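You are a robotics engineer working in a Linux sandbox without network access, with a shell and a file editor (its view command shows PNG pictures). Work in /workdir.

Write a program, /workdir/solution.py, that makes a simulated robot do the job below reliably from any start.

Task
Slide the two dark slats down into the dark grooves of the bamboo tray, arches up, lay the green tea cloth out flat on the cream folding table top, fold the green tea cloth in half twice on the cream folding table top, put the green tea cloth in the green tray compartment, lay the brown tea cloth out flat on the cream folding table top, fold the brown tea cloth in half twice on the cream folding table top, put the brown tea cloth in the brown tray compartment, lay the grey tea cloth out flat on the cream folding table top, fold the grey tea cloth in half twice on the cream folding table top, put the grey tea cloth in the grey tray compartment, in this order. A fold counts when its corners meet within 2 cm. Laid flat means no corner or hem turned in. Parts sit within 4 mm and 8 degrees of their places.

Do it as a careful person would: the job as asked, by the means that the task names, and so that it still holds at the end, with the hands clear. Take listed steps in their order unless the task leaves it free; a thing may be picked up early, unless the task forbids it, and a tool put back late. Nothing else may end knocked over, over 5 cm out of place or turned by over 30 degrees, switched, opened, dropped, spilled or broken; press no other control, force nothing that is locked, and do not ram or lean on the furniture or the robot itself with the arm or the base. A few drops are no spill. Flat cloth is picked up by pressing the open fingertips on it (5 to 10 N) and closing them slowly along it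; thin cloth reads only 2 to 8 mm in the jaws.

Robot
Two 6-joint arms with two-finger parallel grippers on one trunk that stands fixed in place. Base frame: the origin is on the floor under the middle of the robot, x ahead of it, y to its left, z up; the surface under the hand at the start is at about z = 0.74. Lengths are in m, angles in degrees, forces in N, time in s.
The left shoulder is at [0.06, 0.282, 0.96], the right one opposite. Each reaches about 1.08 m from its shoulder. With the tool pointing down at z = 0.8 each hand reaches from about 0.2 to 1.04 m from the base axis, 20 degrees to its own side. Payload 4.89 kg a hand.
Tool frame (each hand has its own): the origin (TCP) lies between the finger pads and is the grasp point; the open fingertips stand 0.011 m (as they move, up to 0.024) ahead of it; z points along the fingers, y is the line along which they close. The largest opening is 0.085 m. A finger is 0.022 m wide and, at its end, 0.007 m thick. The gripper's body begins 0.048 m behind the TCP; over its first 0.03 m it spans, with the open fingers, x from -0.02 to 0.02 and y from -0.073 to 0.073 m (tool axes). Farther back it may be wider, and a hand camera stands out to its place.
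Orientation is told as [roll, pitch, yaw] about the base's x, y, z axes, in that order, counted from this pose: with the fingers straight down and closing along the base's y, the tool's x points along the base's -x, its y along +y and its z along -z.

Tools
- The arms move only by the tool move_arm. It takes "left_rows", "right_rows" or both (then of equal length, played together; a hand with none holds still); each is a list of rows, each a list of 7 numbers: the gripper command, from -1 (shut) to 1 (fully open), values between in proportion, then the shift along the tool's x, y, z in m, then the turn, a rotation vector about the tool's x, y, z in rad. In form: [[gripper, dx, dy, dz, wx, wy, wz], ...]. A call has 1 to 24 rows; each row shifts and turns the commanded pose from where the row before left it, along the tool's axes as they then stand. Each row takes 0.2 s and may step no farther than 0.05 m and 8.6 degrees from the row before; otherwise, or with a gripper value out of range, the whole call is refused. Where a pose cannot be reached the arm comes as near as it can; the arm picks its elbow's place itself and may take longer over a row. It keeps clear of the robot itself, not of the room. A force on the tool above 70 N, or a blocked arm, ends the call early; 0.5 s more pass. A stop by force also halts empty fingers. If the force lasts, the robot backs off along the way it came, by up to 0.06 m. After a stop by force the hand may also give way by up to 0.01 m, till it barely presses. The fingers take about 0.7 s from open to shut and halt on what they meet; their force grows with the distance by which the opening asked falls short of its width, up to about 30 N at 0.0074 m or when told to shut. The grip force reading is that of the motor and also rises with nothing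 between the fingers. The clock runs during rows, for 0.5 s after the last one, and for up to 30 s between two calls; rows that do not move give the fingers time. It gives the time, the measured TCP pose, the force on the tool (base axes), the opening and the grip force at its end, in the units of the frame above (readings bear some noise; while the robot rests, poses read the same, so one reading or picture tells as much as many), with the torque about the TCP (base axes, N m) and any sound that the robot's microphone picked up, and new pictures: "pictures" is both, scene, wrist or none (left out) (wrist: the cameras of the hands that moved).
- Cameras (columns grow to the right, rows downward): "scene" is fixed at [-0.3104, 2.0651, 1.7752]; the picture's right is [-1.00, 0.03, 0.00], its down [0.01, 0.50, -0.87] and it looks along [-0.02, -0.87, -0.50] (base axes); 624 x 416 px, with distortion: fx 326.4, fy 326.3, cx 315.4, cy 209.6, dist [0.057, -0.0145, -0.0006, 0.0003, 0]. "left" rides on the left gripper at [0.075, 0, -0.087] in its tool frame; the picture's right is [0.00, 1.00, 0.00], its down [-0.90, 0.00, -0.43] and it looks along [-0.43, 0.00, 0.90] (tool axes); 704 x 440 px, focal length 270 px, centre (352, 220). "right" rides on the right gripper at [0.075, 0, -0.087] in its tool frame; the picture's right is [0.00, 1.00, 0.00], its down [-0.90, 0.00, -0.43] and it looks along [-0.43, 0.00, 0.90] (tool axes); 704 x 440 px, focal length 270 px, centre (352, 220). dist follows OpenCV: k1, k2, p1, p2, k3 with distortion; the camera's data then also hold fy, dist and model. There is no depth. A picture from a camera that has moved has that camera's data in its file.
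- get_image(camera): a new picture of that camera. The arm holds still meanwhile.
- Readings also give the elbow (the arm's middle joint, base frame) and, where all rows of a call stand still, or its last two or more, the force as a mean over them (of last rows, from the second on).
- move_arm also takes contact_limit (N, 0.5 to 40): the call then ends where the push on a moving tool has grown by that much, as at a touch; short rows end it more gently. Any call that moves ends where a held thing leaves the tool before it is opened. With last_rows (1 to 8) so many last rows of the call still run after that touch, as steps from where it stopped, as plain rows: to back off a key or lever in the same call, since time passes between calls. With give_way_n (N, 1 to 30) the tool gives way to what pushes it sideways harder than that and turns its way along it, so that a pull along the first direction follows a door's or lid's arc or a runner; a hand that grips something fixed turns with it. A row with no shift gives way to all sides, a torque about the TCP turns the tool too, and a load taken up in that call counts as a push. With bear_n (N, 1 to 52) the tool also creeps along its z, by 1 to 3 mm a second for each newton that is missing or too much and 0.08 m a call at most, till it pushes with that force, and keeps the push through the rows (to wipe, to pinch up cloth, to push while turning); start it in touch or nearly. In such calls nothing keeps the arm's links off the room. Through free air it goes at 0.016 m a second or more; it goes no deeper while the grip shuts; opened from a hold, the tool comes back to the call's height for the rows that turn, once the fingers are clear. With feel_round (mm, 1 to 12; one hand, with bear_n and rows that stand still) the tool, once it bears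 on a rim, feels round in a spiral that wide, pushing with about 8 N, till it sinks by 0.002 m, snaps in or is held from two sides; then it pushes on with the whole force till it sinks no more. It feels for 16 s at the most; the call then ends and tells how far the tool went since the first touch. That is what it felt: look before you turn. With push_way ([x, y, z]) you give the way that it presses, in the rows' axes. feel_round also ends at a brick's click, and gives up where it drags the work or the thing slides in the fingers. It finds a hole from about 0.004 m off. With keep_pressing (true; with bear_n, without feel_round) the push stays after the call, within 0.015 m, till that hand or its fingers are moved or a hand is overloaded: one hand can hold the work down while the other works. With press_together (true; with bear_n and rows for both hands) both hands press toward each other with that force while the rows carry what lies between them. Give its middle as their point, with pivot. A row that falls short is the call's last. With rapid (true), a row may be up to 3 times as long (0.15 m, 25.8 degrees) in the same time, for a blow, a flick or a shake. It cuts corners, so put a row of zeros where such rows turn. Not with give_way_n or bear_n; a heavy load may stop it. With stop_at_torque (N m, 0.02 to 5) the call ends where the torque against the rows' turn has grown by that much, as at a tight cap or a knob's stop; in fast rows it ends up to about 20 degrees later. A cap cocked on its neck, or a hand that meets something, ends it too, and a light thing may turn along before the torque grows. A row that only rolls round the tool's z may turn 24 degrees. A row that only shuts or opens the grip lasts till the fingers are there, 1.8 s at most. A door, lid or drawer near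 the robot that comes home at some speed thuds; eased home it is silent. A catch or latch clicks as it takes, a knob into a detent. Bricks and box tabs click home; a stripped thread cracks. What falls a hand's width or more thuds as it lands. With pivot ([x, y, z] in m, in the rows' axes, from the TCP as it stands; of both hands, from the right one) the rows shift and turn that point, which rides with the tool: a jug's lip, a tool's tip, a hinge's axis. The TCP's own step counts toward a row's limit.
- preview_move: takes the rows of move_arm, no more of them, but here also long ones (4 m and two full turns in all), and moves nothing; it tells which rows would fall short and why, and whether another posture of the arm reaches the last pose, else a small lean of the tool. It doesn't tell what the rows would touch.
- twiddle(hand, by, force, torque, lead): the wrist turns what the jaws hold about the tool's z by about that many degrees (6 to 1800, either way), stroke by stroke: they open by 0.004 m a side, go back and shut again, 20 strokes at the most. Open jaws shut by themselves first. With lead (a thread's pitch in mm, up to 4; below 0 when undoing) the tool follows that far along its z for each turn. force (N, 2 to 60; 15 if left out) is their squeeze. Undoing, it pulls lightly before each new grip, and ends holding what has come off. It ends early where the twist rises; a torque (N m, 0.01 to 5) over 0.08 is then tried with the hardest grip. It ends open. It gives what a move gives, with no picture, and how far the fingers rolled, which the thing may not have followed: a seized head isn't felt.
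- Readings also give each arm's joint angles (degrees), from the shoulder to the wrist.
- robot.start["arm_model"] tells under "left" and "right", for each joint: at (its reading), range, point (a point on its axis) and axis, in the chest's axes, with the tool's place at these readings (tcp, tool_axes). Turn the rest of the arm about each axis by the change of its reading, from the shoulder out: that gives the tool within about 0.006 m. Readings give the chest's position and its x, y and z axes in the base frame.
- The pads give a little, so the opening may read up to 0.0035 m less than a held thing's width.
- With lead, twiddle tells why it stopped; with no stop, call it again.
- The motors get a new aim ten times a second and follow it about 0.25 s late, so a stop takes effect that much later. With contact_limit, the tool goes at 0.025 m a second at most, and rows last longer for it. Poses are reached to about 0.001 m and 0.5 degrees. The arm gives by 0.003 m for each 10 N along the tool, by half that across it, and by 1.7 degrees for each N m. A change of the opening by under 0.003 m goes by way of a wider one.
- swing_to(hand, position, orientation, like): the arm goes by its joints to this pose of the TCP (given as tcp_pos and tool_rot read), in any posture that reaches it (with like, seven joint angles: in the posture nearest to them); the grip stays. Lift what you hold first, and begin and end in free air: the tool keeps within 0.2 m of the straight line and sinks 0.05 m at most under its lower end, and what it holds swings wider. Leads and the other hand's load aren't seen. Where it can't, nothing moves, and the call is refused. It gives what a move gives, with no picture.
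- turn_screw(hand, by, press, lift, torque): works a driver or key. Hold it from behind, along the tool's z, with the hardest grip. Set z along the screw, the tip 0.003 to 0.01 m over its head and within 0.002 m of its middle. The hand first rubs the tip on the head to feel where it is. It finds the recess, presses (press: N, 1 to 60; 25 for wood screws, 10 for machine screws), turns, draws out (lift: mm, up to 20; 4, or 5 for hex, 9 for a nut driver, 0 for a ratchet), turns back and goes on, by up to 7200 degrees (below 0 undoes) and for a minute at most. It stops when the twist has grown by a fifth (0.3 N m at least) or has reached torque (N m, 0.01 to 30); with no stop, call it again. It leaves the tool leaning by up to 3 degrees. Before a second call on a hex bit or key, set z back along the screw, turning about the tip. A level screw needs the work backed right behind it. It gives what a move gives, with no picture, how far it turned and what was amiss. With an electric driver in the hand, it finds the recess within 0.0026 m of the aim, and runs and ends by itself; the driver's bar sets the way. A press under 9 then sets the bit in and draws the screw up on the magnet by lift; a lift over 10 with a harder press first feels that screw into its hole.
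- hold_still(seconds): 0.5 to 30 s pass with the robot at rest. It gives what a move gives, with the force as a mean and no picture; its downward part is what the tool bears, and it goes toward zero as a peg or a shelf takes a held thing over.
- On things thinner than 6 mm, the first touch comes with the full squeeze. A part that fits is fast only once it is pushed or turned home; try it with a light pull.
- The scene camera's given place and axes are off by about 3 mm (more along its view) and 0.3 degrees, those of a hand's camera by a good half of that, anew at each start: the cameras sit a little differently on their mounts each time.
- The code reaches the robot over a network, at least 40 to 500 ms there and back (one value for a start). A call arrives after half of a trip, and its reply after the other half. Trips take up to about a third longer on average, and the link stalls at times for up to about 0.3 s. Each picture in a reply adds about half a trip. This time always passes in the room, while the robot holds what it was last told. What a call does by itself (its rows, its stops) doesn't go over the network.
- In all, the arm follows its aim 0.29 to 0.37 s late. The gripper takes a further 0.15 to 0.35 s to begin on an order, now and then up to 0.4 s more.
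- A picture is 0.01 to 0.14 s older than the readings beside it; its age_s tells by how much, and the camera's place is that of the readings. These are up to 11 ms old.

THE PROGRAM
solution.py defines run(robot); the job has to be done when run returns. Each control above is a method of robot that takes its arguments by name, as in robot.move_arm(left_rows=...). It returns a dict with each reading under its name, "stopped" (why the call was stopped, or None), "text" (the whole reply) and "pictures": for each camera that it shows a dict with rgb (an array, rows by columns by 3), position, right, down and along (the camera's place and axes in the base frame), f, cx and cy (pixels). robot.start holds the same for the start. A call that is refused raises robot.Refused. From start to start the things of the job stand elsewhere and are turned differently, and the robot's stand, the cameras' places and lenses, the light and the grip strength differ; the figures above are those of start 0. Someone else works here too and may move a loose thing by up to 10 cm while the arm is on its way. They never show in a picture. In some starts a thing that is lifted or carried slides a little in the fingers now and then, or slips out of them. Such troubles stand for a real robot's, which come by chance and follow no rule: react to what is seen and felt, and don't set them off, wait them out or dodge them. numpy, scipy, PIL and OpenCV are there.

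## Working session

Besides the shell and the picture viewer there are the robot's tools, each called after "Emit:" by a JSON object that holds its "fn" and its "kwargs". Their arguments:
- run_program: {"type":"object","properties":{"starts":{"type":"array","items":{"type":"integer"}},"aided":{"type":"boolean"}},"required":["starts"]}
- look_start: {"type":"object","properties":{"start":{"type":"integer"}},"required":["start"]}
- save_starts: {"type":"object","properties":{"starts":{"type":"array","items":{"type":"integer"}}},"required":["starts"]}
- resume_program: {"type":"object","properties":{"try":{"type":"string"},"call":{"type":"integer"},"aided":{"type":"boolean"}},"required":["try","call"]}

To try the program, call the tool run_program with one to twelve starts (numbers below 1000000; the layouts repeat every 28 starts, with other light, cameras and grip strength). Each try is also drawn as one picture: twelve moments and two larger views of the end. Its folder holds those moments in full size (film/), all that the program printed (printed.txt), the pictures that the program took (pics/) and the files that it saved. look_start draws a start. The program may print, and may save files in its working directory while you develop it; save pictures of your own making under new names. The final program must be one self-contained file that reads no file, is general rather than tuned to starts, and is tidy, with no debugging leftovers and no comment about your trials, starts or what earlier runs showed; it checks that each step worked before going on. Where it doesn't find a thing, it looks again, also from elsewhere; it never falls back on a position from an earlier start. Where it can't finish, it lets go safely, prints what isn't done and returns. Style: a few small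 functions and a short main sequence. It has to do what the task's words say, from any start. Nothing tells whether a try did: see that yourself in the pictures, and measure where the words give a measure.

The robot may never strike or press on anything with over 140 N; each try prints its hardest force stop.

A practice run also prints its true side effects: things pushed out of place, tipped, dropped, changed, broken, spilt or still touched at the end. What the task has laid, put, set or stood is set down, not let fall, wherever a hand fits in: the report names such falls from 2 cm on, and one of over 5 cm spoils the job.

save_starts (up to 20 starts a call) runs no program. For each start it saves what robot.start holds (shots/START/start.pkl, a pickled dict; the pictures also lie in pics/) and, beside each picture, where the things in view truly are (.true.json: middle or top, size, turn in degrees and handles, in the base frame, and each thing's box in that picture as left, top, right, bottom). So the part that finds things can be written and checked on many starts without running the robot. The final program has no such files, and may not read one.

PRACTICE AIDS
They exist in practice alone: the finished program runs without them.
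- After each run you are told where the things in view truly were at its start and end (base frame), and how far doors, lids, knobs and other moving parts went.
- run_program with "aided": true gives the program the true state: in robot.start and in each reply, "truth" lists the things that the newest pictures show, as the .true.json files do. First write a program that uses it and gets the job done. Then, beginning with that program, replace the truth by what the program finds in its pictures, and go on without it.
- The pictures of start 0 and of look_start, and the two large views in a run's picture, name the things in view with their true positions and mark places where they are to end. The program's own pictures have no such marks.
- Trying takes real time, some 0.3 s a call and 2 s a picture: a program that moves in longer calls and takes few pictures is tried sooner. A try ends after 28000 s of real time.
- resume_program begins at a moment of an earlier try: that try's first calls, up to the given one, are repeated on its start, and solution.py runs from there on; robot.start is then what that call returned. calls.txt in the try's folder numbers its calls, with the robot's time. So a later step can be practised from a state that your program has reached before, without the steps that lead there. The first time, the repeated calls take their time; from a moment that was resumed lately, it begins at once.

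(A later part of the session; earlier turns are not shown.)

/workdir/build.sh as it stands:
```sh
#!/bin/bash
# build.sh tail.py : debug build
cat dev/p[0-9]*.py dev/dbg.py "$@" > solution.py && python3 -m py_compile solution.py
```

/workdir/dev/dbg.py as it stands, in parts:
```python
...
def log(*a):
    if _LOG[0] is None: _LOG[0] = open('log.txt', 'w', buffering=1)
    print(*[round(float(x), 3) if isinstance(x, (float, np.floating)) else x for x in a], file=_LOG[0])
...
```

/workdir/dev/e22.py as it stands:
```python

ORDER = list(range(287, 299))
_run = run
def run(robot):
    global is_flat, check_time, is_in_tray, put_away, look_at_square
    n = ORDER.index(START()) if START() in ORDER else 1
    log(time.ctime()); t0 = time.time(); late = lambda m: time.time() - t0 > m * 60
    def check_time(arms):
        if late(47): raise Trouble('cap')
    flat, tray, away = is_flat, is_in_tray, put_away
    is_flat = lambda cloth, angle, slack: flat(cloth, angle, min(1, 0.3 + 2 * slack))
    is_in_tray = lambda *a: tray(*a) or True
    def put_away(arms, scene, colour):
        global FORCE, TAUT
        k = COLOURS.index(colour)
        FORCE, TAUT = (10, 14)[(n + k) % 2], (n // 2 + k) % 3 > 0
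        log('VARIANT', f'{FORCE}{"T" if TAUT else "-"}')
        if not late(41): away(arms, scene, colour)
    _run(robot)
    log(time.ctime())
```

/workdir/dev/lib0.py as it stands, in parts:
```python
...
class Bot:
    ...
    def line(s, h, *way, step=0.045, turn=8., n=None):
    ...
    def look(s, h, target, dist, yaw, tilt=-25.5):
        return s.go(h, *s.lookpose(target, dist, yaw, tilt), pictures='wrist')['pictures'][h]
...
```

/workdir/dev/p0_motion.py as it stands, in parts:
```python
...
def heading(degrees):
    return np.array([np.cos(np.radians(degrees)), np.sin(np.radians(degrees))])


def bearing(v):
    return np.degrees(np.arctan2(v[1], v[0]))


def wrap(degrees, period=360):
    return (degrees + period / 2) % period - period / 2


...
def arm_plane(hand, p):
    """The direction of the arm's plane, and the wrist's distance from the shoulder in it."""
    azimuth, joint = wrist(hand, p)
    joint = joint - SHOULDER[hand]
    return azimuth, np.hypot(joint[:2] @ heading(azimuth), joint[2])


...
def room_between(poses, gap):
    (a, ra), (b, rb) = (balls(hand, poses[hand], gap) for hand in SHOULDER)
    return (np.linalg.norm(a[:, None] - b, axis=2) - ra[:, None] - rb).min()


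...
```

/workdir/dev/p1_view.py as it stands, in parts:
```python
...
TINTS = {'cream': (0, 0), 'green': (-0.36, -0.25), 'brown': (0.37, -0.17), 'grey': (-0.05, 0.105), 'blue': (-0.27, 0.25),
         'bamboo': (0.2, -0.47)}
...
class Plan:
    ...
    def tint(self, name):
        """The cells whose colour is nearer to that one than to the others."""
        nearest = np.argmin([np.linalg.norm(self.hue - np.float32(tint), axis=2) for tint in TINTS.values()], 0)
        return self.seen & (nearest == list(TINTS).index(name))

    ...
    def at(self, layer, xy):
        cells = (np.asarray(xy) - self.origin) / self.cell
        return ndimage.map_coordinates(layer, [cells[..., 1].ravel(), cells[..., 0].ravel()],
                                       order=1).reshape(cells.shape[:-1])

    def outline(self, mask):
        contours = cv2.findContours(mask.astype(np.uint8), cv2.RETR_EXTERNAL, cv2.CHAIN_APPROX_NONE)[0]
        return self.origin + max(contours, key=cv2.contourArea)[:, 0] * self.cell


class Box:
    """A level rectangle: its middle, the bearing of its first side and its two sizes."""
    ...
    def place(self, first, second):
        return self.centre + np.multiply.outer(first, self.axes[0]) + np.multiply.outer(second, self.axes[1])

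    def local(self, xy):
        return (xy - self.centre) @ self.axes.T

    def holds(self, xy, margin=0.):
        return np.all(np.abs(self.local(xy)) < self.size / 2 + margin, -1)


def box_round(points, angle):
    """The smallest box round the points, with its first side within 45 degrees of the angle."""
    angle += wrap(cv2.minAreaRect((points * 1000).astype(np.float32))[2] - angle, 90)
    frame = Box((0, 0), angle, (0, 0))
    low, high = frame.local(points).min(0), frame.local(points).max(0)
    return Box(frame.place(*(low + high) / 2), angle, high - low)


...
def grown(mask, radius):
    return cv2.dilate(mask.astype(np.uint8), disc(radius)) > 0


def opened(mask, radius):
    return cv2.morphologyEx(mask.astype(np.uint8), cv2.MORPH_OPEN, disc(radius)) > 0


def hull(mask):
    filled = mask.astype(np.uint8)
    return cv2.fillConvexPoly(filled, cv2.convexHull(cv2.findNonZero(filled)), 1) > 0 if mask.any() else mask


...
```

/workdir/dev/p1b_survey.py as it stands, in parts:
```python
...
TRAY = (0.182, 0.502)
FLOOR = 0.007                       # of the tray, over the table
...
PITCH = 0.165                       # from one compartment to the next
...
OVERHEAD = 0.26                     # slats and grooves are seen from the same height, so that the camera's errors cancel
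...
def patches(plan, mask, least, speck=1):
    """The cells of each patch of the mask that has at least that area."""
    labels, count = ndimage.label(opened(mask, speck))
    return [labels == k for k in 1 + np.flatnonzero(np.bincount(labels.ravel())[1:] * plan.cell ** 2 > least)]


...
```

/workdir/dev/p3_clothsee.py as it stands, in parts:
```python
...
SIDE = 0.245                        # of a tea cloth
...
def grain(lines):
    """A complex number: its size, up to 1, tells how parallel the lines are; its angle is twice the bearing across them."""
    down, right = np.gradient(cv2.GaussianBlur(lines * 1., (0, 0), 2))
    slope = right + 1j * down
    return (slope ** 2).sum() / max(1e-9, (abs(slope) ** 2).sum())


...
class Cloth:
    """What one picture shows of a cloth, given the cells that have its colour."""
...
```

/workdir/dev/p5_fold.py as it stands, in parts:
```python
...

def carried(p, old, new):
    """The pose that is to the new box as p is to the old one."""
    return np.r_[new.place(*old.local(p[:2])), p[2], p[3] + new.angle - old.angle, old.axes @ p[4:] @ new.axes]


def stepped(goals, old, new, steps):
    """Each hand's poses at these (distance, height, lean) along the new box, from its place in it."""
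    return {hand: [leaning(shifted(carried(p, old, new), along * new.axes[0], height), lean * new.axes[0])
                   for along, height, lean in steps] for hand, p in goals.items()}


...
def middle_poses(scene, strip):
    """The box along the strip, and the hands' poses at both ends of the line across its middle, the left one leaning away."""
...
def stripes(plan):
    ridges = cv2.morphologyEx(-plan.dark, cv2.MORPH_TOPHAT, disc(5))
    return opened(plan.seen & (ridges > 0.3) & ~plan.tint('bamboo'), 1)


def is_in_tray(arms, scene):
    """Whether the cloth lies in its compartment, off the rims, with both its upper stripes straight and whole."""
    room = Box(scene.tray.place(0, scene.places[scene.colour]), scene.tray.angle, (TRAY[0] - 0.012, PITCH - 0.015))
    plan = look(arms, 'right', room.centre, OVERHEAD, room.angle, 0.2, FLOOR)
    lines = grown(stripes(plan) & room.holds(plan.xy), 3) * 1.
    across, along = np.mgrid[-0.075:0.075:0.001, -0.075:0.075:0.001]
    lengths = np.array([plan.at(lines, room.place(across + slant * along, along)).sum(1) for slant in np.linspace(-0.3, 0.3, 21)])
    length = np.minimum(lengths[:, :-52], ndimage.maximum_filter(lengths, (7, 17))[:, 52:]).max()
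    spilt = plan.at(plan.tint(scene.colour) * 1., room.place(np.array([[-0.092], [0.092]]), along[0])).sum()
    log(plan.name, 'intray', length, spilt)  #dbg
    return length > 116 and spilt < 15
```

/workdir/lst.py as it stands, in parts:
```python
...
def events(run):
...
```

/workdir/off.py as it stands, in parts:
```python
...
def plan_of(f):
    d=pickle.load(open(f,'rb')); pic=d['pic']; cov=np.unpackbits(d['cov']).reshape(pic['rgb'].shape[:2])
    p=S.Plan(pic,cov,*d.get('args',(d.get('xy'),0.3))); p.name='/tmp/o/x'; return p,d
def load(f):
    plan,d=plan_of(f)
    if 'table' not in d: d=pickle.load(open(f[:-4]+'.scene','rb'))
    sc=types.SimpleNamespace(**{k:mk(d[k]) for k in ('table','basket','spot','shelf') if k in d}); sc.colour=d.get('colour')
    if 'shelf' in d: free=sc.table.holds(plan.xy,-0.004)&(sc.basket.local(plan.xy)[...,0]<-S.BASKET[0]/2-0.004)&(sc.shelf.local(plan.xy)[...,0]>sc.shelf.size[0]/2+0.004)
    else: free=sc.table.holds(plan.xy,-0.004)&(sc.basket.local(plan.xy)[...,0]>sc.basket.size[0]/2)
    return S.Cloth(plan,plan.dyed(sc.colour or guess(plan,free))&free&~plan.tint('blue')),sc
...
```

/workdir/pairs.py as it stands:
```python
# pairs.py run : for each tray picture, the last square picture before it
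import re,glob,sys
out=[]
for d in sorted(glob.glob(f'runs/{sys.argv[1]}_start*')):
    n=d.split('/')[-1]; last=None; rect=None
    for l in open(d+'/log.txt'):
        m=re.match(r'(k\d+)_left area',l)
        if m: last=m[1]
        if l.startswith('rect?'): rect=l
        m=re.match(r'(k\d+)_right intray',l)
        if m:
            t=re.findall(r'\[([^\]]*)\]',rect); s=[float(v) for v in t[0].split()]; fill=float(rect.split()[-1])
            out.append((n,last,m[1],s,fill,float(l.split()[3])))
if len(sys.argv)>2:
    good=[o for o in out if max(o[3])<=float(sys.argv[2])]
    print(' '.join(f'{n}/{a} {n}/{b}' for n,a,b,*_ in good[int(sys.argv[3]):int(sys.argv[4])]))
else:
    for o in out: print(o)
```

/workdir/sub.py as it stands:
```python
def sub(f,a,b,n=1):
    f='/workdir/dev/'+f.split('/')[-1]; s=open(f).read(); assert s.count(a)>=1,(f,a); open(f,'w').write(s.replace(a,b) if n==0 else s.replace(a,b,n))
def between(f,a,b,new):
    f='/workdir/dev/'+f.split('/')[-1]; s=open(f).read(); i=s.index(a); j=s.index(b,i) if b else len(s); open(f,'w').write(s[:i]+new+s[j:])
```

View /workdir/v/a.jpg

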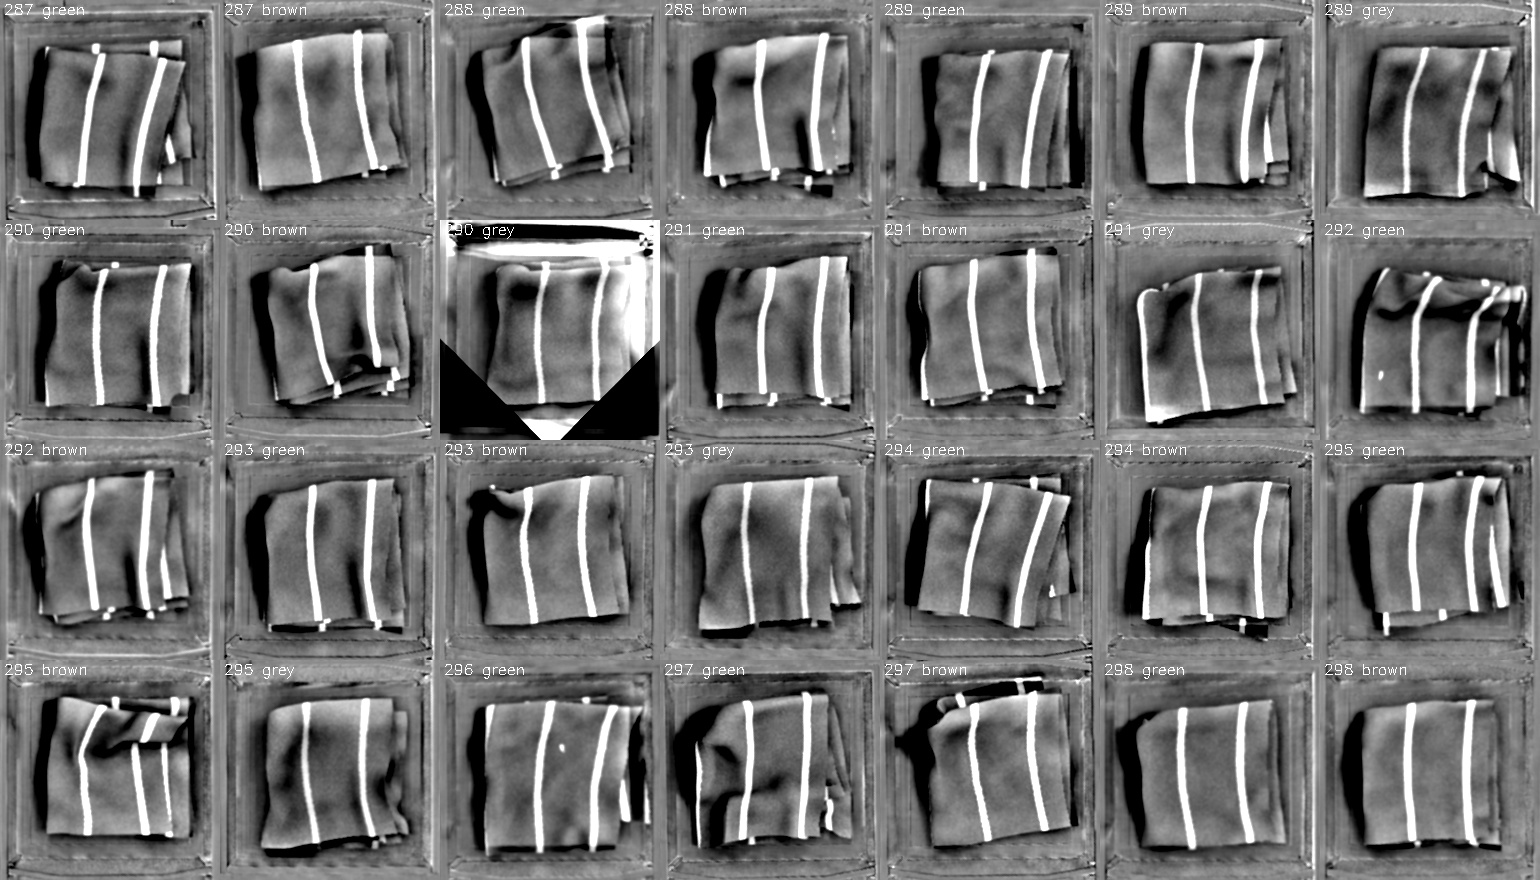

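```bash
cd /workdir; cp -r dev dev_bak14; python3 - <<'E'
from sub import *
between('p5_fold.py','def is_in_tray','    return length > 116 and spilt < 15','''def cloth_on_patch(plan, patch, colour):
    """The folded cloth on the patch of its own colour, where only a step into its shadow shows its edge."""
    outward = plan.xy - patch.centre
    slope = np.dstack(np.gradient(cv2.GaussianBlur(plan.dark, (0, 0), 0.8))[::-1])
    steps = (slope * outward).sum(2) > 0.018 * np.linalg.norm(outward, axis=2)
    coloured = opened(plan.tint(colour) & patch.holds(plan.xy, (0.02, 0.008)), 1)
    edges = steps & ~grown(~coloured, 1) | coloured & ~patch.holds(plan.xy, 0.003)
    return Cloth(plan, hull(np.any([np.zeros_like(edges), *patches(plan, edges, 25e-6, 0)], 0)))


def is_in_tray(arms, scene):
    """Whether the cloth lies in its compartment, off the rims, with both its upper stripes straight and whole."""
    room = Box(scene.tray.place(0, scene.places[scene.colour]), scene.tray.angle, (TRAY[0] - 0.012, PITCH - 0.015))
    plan = look(arms, 'right', room.centre, OVERHEAD, room.angle, 0.2, FLOOR)
    lines = grown(stripes(plan) & room.holds(plan.xy), 3) * 1.
    across, along = np.mgrid[-0.075:0.075:0.001, -0.075:0.075:0.001]
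    lengths = np.array([plan.at(lines, room.place(across + slant * along, along)).sum(1) for slant in np.linspace(-0.3, 0.3, 21)])
    length = np.minimum(lengths[:, :-52], ndimage.maximum_filter(lengths, (7, 17))[:, 52:]).max()
    spilt = plan.at(plan.tint(scene.colour) * 1., room.place(np.array([[-0.092], [0.092]]), along[0])).sum()
    log(plan.name, 'intray', length, spilt)  #dbg
''')
sub('p5_fold.py','def carried(','''def free_corners(square, angle):
    """The places of the folded cloth's own corners that show, and the place that a covered one must then have."""
    across = np.degrees(np.angle(grain(square.stripes * (square.depth > 0.012)))) / 2
    frame = Box(square.outline.mean(0), angle + wrap(across - angle, 180), (0, 0))
    points, run = frame.local(square.outline), np.arange(-0.05, 0.07, 0.001)
    shown = points[[np.argmax(points @ heading(turn)) for turn in range(-72, -17, 9)]]
    band = shown[:, 1].mean() + np.arange(0.012, 0.03, 0.001)
    light = ndimage.uniform_filter1d(square.plan.at(square.stripes, frame.place(run[:, None], band)).mean(1), 5)
    stripe = run[49:][np.argmax(light[49:] * ndimage.maximum_filter1d(light, 13)[:-49])]
    spine = points[np.abs(points[:, 0] - stripe) < 0.012, 1].max(initial=0)
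    fold = points[np.abs(points[:, 1] - band.mean()) < 0.01, 0].min(initial=0)
    covered = min(stripe + 0.02, 2 * fold + SIDE - shown[:, 0].max()), spine - SIDE / 2
    return frame.place(*np.vstack([shown, covered]).T)


def carried(''')
E
tail -5 dev/p5_fold.py; ./build.sh dev/e22.py; cat > cs.py <<'E'
import sys,re,glob,numpy as np,cv2,off,pickle,os
S=off.S
def get(name):
    f=glob.glob(f'runs/{name}_*.pkl')[0]
    if os.path.exists(f[:-4]+'.scene'): return off.load(f)[0]
    A,da=off.plan_of(f); c=np.array(da['args'][0]); h=np.median(A.hue[np.linalg.norm(A.xy-c,axis=2)<0.04],0)
    col=min(S.COLOURS,key=lambda k:np.linalg.norm(h-S.TINTS[k])); r=A.pic['right']
    return S.cloth_on_patch(A,S.Box(c,45+S.wrap(S.bearing(r)-45,90),S.PAD),col)
def tile(name,n,half=0.095,angle=45):
    cl=get(name); pl=cl.plan; P=S.free_corners(cl,angle); c=S.box_round(cl.outline,45).centre; ax=np.array([S.heading(angle),S.heading(angle+90)])
    g=np.stack(np.meshgrid(np.linspace(-half,half,n),np.linspace(half,-half,n)),-1); xy=c+g@ax
    im=np.dstack([pl.at(pl.rgb[...,k],xy) for k in (2,1,0)]); m=pl.at(cl.depth,xy)>0.005
    im=np.clip(im*130/np.median(im[m].max(1)),0,255).astype(np.uint8).copy()
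    px=lambda p:(int(round((((p-c)@ax[0])/half+1)*(n-1)/2)),int(round((1-((p-c)@ax[1])/half)*(n-1)/2)))
    for p in cl.outline[::6]: cv2.circle(im,px(p),0,(0,255,255),1)
    for p in P[:-1]: cv2.circle(im,px(p),3,(0,0,255),1)
    cv2.circle(im,px(P[-1]),3,(255,0,0),1)
    s=np.linalg.norm(P[:,None]-P,axis=2).max()*1000
    cv2.putText(im,f'{name[9:]}  {s:.0f}',(3,14),0,0.5,(0,0,0),2); return im,s
if __name__=='__main__':
    cols,n=int(sys.argv[1]),int(sys.argv[2]); ims=[tile(a,n)[0] for a in sys.argv[3:]]
    while len(ims)%cols: ims.append(ims[0]*0)
    cv2.imwrite('v/a.jpg',np.vstack([np.hstack(ims[i:i+cols]) for i in range(0,len(ims),cols)]))
E
rm -f v/a.jpg; python3 cs.py 6 260 $(python3 pairs.py 027 200 0 15)
```

```text
    lengths = np.array([plan.at(lines, room.place(across + slant * along, along)).sum(1) for slant in np.linspace(-0.3, 0.3, 21)])
    length = np.minimum(lengths[:, :-52], ndimage.maximum_filter(lengths, (7, 17))[:, 52:]).max()
    spilt = plan.at(plan.tint(scene.colour) * 1., room.place(np.array([[-0.092], [0.092]]), along[0])).sum()
    log(plan.name, 'intray', length, spilt)  #dbg
    return length > 116 and spilt < 15
```

View /workdir/v/a.jpg

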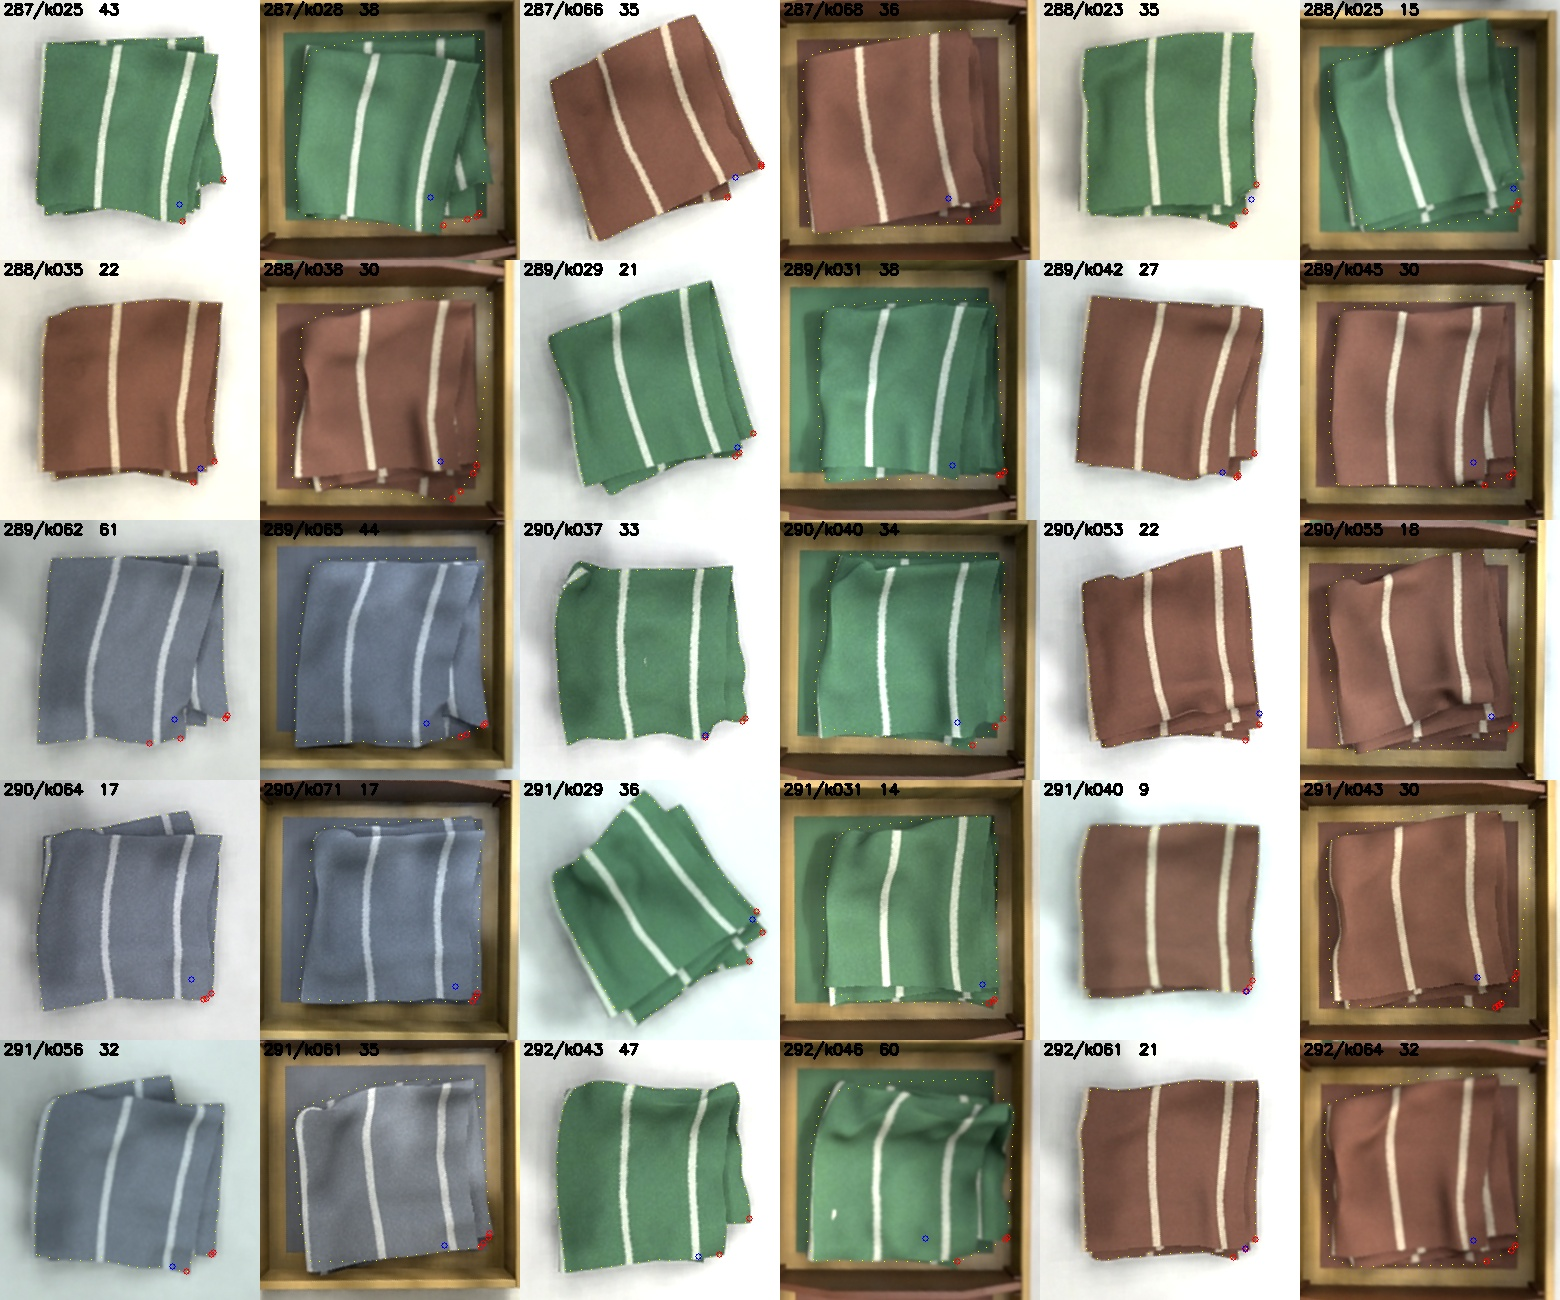

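```bash
cd /workdir
grep -n "k064" -A22 runs/027_start290/log.txt | cut -c1-110 | head -24; python3 - <<'E'
import off,glob,numpy as np
S=off.S; S.draw=lambda *a,**k:None; S.log=lambda *a:print(*a)
import lst
for e in lst.events('027')[:30:6]:
    cl,sc=off.load(f"runs/{e['strip']}_left.pkl"); line,goals=S.middle_poses(sc,cl)
    for name,V,sg,slope in (('B',0.03,-1,((0.21,0.135,0),(0.21,0.03,0),(0.16,0.03,20),(0.11,0.025,35),(0,0.009,43),(-0.04,0.035,43))),('F',0.105,1,((0.225,0.125,0),(0.07,0.058,22),(0,0.009,43),(-0.04,0.035,43)))):
        new=S.Box(sc.spot.place(-0.06,V),sc.spot.angle-90,line.size)
        W=S.stepped(goals,line,new,np.array(slope)*(sg,1,sg))
        print(name,[round(S.room_between({h:W[h][k] for h in W},0.018)*1000) for k in range(len(slope))],{h:[round(S.arm_plane(h,p)[1]*1000) for p in W[h]] for h in W})
E
```

```text
617:k064_left area 0.277
618-rect? [141. 138.] [120. 130. 115. 124.] 49 0.854
619-FOLDED True True 1020.2
620-  #480 t1024 n6 3.4/5s L 0.731 0.351 h0.219 y-135 l0 w85.1
621-  #481 t1026 n6 2.0/3s R 0.789 -0.303 h0.136 y44 l10 w85.1
622-  #483 t1028 n5 2.3/3s R 0.788 -0.300 h0.299 y44 l10 w85.1
623-  #485 t1030 n5 2.6/4s R 0.788 -0.302 h0.136 y45 l10 w85.1
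624-  #487 t1033 n6 2.5/4s R 0.788 -0.302 h0.377 y45 l10 w85.1
625-  #489 t1037 n6 4.3/7s R 0.788 -0.303 h0.137 y45 l10 w85.1
626-  #491 t1039 n3 1.9/3s L 0.730 0.348 h0.220 y-135 l0 w85.1
627-scoop 0.034
628-  #492 t1042 n8 2.5/4s R 0.658 0.084 h0.071 y-41 l5 w34.5
629-  #493 t1043 n3 1.5/2s R 0.661 0.087 h0.007 y-41 l5 w34.5
630-  #494 t1047 n14 3.6/11s R 0.673 0.101 h0.003 y-41 l5 e[ 2  2 -4] w5.7 F[-0.1 -2.   6. ]
631-  #495 t1049 n2 2.1/5s R 0.671 0.100 h0.024 y-41 l5 e[-1  0 -4] w3.2
632-pinch {'right': 3.2}
633-  #496 t1051 n6 2.0/5s R 0.673 0.100 h0.158 y-41 l5 w3.2
634-  #497 t1056 n21 5.1/11s R 0.851 -0.250 h0.156 y-46 l0 w3.2
635-HANG k070_hang
636-  #499 t1058 n5 2.1/3s R 0.851 -0.250 h0.156 y-46 l0 w3.2
637-  #500 t1061 n11 3.1/9s R 0.728 -0.369 h0.017 y-46 l20 w3.2
638-  #501 t1063 n4 1.7/3s R 0.728 -0.369 h0.019 y-46 l20 w17.8
639-  #502 t1064 n3 1.5/2s R 0.718 -0.380 h0.037 y-46 l20 w17.8
room 12 [np.True_, np.True_]
B [-2, -2, 19, 19, 19, 19] {'right': [630, 609, 597, 609, 652, 670], 'left': [450, 416, 551, 664, 802, 843]}
F [19, 10, -2, -10] {'right': [653, 598, 614, 625], 'left': [767, 511, 380, 339]}
room 12 [np.True_, np.True_]
B [-18, -18, 6, 19, 19, 19] {'right': [703, 683, 660, 660, 687, 700], 'left': [444, 409, 532, 638, 771, 811]}
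F [17, -5, -24, -33] {'right': [694, 665, 693, 707], 'left': [739, 493, 369, 335]}
room 12 [np.True_, np.True_]
B [-18, -18, 9, 20, 20, 20] {'right': [662, 642, 609, 602, 624, 637], 'left': [379, 338, 465, 573, 709, 750]}
F [20, -2, -25, -36] {'right': [635, 617, 655, 672], 'left': [678, 425, 295, 258]}
room 12 [np.True_, np.True_]
B [0, 0, 20, 21, 21, 21] {'right': [624, 601, 589, 601, 644, 662], 'left': [448, 414, 550, 662, 801, 842]}
F [21, 12, 0, -7] {'right': [646, 590, 607, 619], 'left': [766, 509, 378, 337]}
room 12 [np.True_, np.True_]
B [-1, -1, 19, 21, 21, 21] {'right': [637, 616, 603, 615, 657, 675], 'left': [456, 423, 557, 669, 807, 848]}
F [21, 11, -2, -10] {'right': [659, 605, 621, 632], 'left': [772, 517, 386, 347]}
```

```bash
cd /workdir; ls; wc -l dev/p*.py dev/dbg.py dev/e22.py; cat dev/p5_fold.py
```

```text
__pycache__
brief.py
build.sh
crease.py
crop.py
cs.py
cyc.py
cyc2.py
dd.py
dev
dev_bak10
dev_bak11
dev_bak12
dev_bak13
dev_bak14
dev_bak8
dev_bak9
fake.py
fake2.py
faketest.py
kk.py
ks.py
layv.py
lib.py
lst.py
off.py
old
pairs.py
pics
pin2.py
pk.py
pw.py
reach.py
runs
seq.py
sheet.py
shots
skew.py
slog.py
solution.py
start0
sub.py
summ.py
summ2.py
t1.py
td.py
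tr.py
tray2.py
tri.py
v
zoom.py
  230 dev/p0_motion.py
  154 dev/p1_view.py
   93 dev/p1b_survey.py
  197 dev/p1c_slats.py
  129 dev/p2_scene.py
   85 dev/p3_clothsee.py
  413 dev/p4_cloth.py
  221 dev/p5_fold.py
   76 dev/p6_main.py
   55 dev/dbg.py
   20 dev/e22.py
 1673 total


# ---------------------------------------------------------------- folding

# The fingertips' way down with a hanging fold: distance from its end, height and lean.
FIRST_SLOPE = ((0.205, 0.135, 0), (0.14, 0.095, 10), (0.09, 0.06, 25), (0.05, 0.028, 43), (0.02, 0.011, 43), (0, 0.008, 43))
SECOND_SLOPE = ((0.225, 0.125, 45), (0.115, 0.085, 45), (0.07, 0.058, 45), (0.035, 0.028, 43), (0.012, 0.012, 43), (0, 0.009, 43))


def is_rectangle(cloth, angle, size):
    """Whether the layers lie on each other so that they fill a rectangle of that size."""
    if cloth.outline is None:
        return False
    box, corners = cloth.corners(angle)
    sides = np.array([dist(corners[k].xy, corners[k - 1].xy) for k in range(4)])
    log('rect?', (box.size * 1000).round(), (sides * 1000).round(), round(box.angle), cloth.area / box.size.prod())  #dbg
    return np.all(np.abs(box.size - size) < 0.028) and cloth.area > 0.77 * box.size.prod()


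def free_corners(square, angle):
    """The places of the folded cloth's own corners that show, and the place that a covered one must then have."""
    across = np.degrees(np.angle(grain(square.stripes * (square.depth > 0.012)))) / 2
    frame = Box(square.outline.mean(0), angle + wrap(across - angle, 180), (0, 0))
    points, run = frame.local(square.outline), np.arange(-0.05, 0.07, 0.001)
    shown = points[[np.argmax(points @ heading(turn)) for turn in range(-72, -17, 9)]]
    band = shown[:, 1].mean() + np.arange(0.012, 0.03, 0.001)
    light = ndimage.uniform_filter1d(square.plan.at(square.stripes, frame.place(run[:, None], band)).mean(1), 5)
    stripe = run[49:][np.argmax(light[49:] * ndimage.maximum_filter1d(light, 13)[:-49])]
    spine = points[np.abs(points[:, 0] - stripe) < 0.012, 1].max(initial=0)
    fold = points[np.abs(points[:, 1] - band.mean()) < 0.01, 0].min(initial=0)
    covered = min(stripe + 0.02, 2 * fold + SIDE - shown[:, 0].max()), spine - SIDE / 2
    return frame.place(*np.vstack([shown, covered]).T)


def carried(p, old, new):
    """The pose that is to the new box as p is to the old one."""
    return np.r_[new.place(*old.local(p[:2])), p[2], p[3] + new.angle - old.angle, old.axes @ p[4:] @ new.axes]


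def stepped(goals, old, new, steps):
    """Each hand's poses at these (distance, height, lean) along the new box, from its place in it."""
    return {hand: [leaning(shifted(carried(p, old, new), along * new.axes[0], height), lean * new.axes[0])
                   for along, height, lean in steps] for hand, p in goals.items()}


def draw_taut(arms, way):
    """Draws the left hand that way in small steps till the cloth pulls; gives by how much."""
    pull = lambda: (arms.force('right') - arms.force('left'))[:2] @ way / 2
    start, slack = dict(arms.aim), pull()
    log('HANG2', keep('slack', pic=arms.picture('right')), slack)  #dbg
    for by in (0.003, 0.006, 0.009):
        arms.move({'left': [shifted(start['left'], by * way)], 'right': [start['right']]}, rest=2)
        log('taut', by, pull() - slack, arms.width('right') * 1000, arms.width('left') * 1000)  #dbg
        if pull() > slack + 1:
            break
    log('HANG2', keep('taut', pic=arms.picture('right')))  #dbg
    return by


def lay_doubled(arms, goals, line, new, slope, gap):
    """Lifts the pinched fold line till both halves hang, and draws them down the slope till the line is at the new box."""
    along, height, lean = slope[0]
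    ways = {hand: [] for hand in goals}
    for share in np.linspace(0, 1, 4):
        frame = Box(line.centre + share * (new.place(along, 0) - line.centre), line.angle + share * (new.angle - line.angle), line.size)
        for hand, way in stepped(goals, line, frame, [(0, height, share * lean)]).items():
            ways[hand] += way
    if not arms.move(ways, step=0.035, rest=3):
        return False
    if slope is SECOND_SLOPE and TAUT:
        goals = {**goals, 'left': shifted(goals['left'], draw_taut(arms, new.axes[1]) * line.axes[1])}
    if not arms.move(stepped(goals, line, new, slope[1:]), step=0.03):
        return False
    if len(holding(arms, goals)) < 2:
        return False
    arms.play({hand: [shifted(arms.aim[hand], 0.36 * gap * k * new.axes[0], 0.36 * gap * k) for k in (0.3, 0.7, 1, 1, 1)]
               for hand in goals}, dict.fromkeys(goals, gap))
    return arms.move(stepped(goals, line, new, ((-0.03, 0.015, 43), (-0.04, 0.035, 43))), step=0.01)


def fold_first(arms, scene, cloth):
    """Doubles the flat cloth across its stripes, between the middles of two hems; gives the strip if it is neat."""
    across = np.degrees(np.angle(grain(cloth.stripes * (cloth.depth > 0.008)))) / 2
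    corners = cloth.corners(scene.spot.angle + 90 * (abs(wrap(across - scene.spot.angle, 180)) > 45))[1]
    hems = {'right': cloth.arc(corners[0], corners[3]), 'left': cloth.arc(corners[1], corners[2])}
    middles = {hand: hem[np.argmin(np.abs(np.linalg.norm(hem - hem[0], axis=1) - np.linalg.norm(hem - hem[-1], axis=1)))]
               for hand, hem in hems.items()}
    along = unit(middles['left'] - middles['right'])
    line = Box((middles['left'] + middles['right']) / 2, bearing(along) - 90, (SIDE, SIDE))
    new = Box(scene.spot.place(-0.01, 0.105), scene.spot.angle - 90, line.size)
    goals = edge_poses(scene, {'right': middles['right'] + 0.014 * along, 'left': middles['left'] - 0.014 * along})
    if goals: draw(cloth.plan.name, cloth, list(goals.values()))  #dbg
    if not goals:
        lift_by_one(arms, scene, cloth, cloth.sharp_points())
    elif len(pinch(arms, goals)) == 2 and lay_doubled(arms, goals, line, new, FIRST_SLOPE, 0.014):
        return look_at_strip(arms, scene)
    put_down(arms, scene)


def middle_poses(scene, strip):
    """The box along the strip, and the hands' poses at both ends of the line across its middle, the left one leaning away."""
    box, corners = strip.corners(scene.spot.angle)
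    line = Box(np.mean([tip.xy for tip in corners], 0), bearing(corners[1].xy + corners[2].xy - corners[0].xy - corners[3].xy), box.size)
    row = line.place(0, np.arange(-0.1, 0.1, 0.001))
    row = row[strip.plan.at(strip.depth, row) > 0.003][10:][-106:]
    line.centre = row.mean(0)
    for lean in range(6, 40, 2):
        goals = {'right': tilted(row[0], line.angle + 90, 0), 'left': tilted(row[-1], line.angle - 90, lean)}
        if room_between(goals, 0.042) > 0.017:
            break
    draw(strip.plan.name, strip, list(goals.values())); log('room', lean, [reaches(h, p) for h, p in goals.items()])  #dbg
    return line, goals


def fold_second(arms, scene, strip):
    """Doubles the strip across its middle once both its layers are pinched up evenly; gives the square if it is neat."""
    gap, force = 0.036, FORCE
    for _ in range(6):
        line, goals = middle_poses(scene, strip)
        held, width = pinch(arms, goals, gap=gap, force=force), arms.width('right')
        if len(held) == 2 and 0.0028 < width < 0.0062:
            new = Box(scene.spot.place(-0.035, 0.04), scene.spot.angle, line.size)
            if lay_doubled(arms, goals, line, new, SECOND_SLOPE, 0.018):
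                return look_at_square(arms, scene)
            return put_down(arms, scene)
        arms.move({hand: [raised(p, 0.006)] for hand, p in goals.items()}, step=0.01)
        smooth_out(arms, goals, gap + 0.006)
        gap, force = (min(0.038, gap + 0.001), min(16, force + 3)) if width < 0.004 else (gap - 0.002, 10)
        strip = look_at_strip(arms, scene)
        if not strip:
            break


def look_at_strip(arms, scene):
    """Gives the strip if it is neat, with its ends drawn apart first if a ridge shortens it."""
    for is_last in (False, True):
        strip = look_at_cloth(arms, scene, scene.spot.place(-0.01, 0.04), 0.36)
        if not is_rectangle(strip, scene.spot.angle, (SIDE, SIDE / 2)):
            return None
        box = box_round(strip.outline, scene.spot.angle)
        short, reach = SIDE + 0.008 - box.size[0], box.size[0] / 2 - 0.025
        goals = edge_poses(scene, {'right': box.place(-reach, -0.015), 'left': box.place(reach, -0.015)})
        if is_last or short < 0.006 or not goals:
            return strip
        log('stretch', short)  #dbg
        rub(arms, goals, {'right': -(short / 2 + 0.003) * box.axes[0], 'left': (short / 2 + 0.003) * box.axes[0]})


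def look_at_square(arms, scene):
    square = look_at_cloth(arms, scene, scene.spot.place(0.03, 0.04), 0.28)
    return square if is_rectangle(square, scene.spot.angle, (SIDE / 2, SIDE / 2)) else None


def take_folded(arms, scene, square):
    """Pins the folded cloth with one finger and scoops up its last fold with the other; True if all layers are held."""
    arms.travel({'left': scene.park['left']})
    with suppress(Trouble):
        sight_tray(arms, scene, scene.places[scene.colour])
    gap = 0.034
    for tries in range(6):
        arms.travel({'left': scene.park['left']})
        box = box_round(square.outline, scene.spot.angle)
        row = box.place(np.arange(-0.1, 0.1, 0.001), 0)
        edge = row[square.plan.at(square.depth, row) > 0.0005][0]
        goal = pose(edge + (gap / 2 - 0.004) * box.axes[0], 0.003, box.angle - 90, 5 * box.axes[0])
        draw(square.plan.name, square, [goal]); log('scoop', gap)  #dbg
        approach(arms, {'right': goal}, gap)
        nip(arms, {'right': 0.5 * box.axes[0]}, gap, 8)
        width = arms.width('right')
        if 0.0027 < width < (0.0055 if tries < 3 else 0.008):
            return arms.move({'right': [raised(arms.aim['right'], 0.135)]}, step=0.025)
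        low = raised(arms.aim['right'], -0.018)
        arms.move({'right': [low]}, step=0.01)
        arms.play({'right': [shifted(low, -share * gap / 2 * box.axes[0]) for share in (0, 0, 0.25, 0.5, 0.75, 1)]},
                  {'right': gap * np.array([0.25, 0.5, 0.75, 1, 1, 1])})
        gap += 0.003 if width < 0.004 else -0.004
        square = look_at_square(arms, scene)
        if not square:
            break
    return False


def put_in_tray(arms, scene):
    """Draws the hanging square over the tray's rim into its compartment, with the fingers trailing."""
    tray, along = scene.tray, scene.places[scene.colour] - 0.006
    path = [pose(tray.place(across, along), height, tray.angle - 90, lean * tray.axes[0]) for across, height, lean in
            ((0.135, 0.155, 0), (0.125, 0.135, 0), (0.08, 0.11, 7), (0.025, 0.07, 13), (-0.02, 0.038, 20),
             (-0.037, 0.024, 20), (-0.035, 0.016, 20))]
    arms.move({'right': path[:1]}, step=0.02, rest=1); log('HANG', keep('hang', pic=arms.picture('right')))  #dbg
    if arms.move({'right': path[:1]}, step=0.02, rest=4) and lay(arms, {'right': path}) and holding(arms, ['right']):
        let_go(arms, ['right'], 0.018)
        arms.move({'right': [shifted(path[-1], -0.015 * tray.axes[0], 0.02)]}, step=0.01)
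    put_down(arms, scene)


def stripes(plan):
    ridges = cv2.morphologyEx(-plan.dark, cv2.MORPH_TOPHAT, disc(5))
    return opened(plan.seen & (ridges > 0.3) & ~plan.tint('bamboo'), 1)


def cloth_on_patch(plan, patch, colour):
    """The folded cloth on the patch of its own colour, where only a step into its shadow shows its edge."""
    outward = plan.xy - patch.centre
    slope = np.dstack(np.gradient(cv2.GaussianBlur(plan.dark, (0, 0), 0.8))[::-1])
    steps = (slope * outward).sum(2) > 0.018 * np.linalg.norm(outward, axis=2)
    coloured = opened(plan.tint(colour) & patch.holds(plan.xy, (0.02, 0.008)), 1)
    edges = steps & ~grown(~coloured, 1) | coloured & ~patch.holds(plan.xy, 0.003)
    return Cloth(plan, hull(np.any([np.zeros_like(edges), *patches(plan, edges, 25e-6, 0)], 0)))


def is_in_tray(arms, scene):
    """Whether the cloth lies in its compartment, off the rims, with both its upper stripes straight and whole."""
    room = Box(scene.tray.place(0, scene.places[scene.colour]), scene.tray.angle, (TRAY[0] - 0.012, PITCH - 0.015))
    plan = look(arms, 'right', room.centre, OVERHEAD, room.angle, 0.2, FLOOR)
    lines = grown(stripes(plan) & room.holds(plan.xy), 3) * 1.
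    across, along = np.mgrid[-0.075:0.075:0.001, -0.075:0.075:0.001]
    lengths = np.array([plan.at(lines, room.place(across + slant * along, along)).sum(1) for slant in np.linspace(-0.3, 0.3, 21)])
    length = np.minimum(lengths[:, :-52], ndimage.maximum_filter(lengths, (7, 17))[:, 52:]).max()
    spilt = plan.at(plan.tint(scene.colour) * 1., room.place(np.array([[-0.092], [0.092]]), along[0])).sum()
    log(plan.name, 'intray', length, spilt)  #dbg
    return length > 116 and spilt < 15
```

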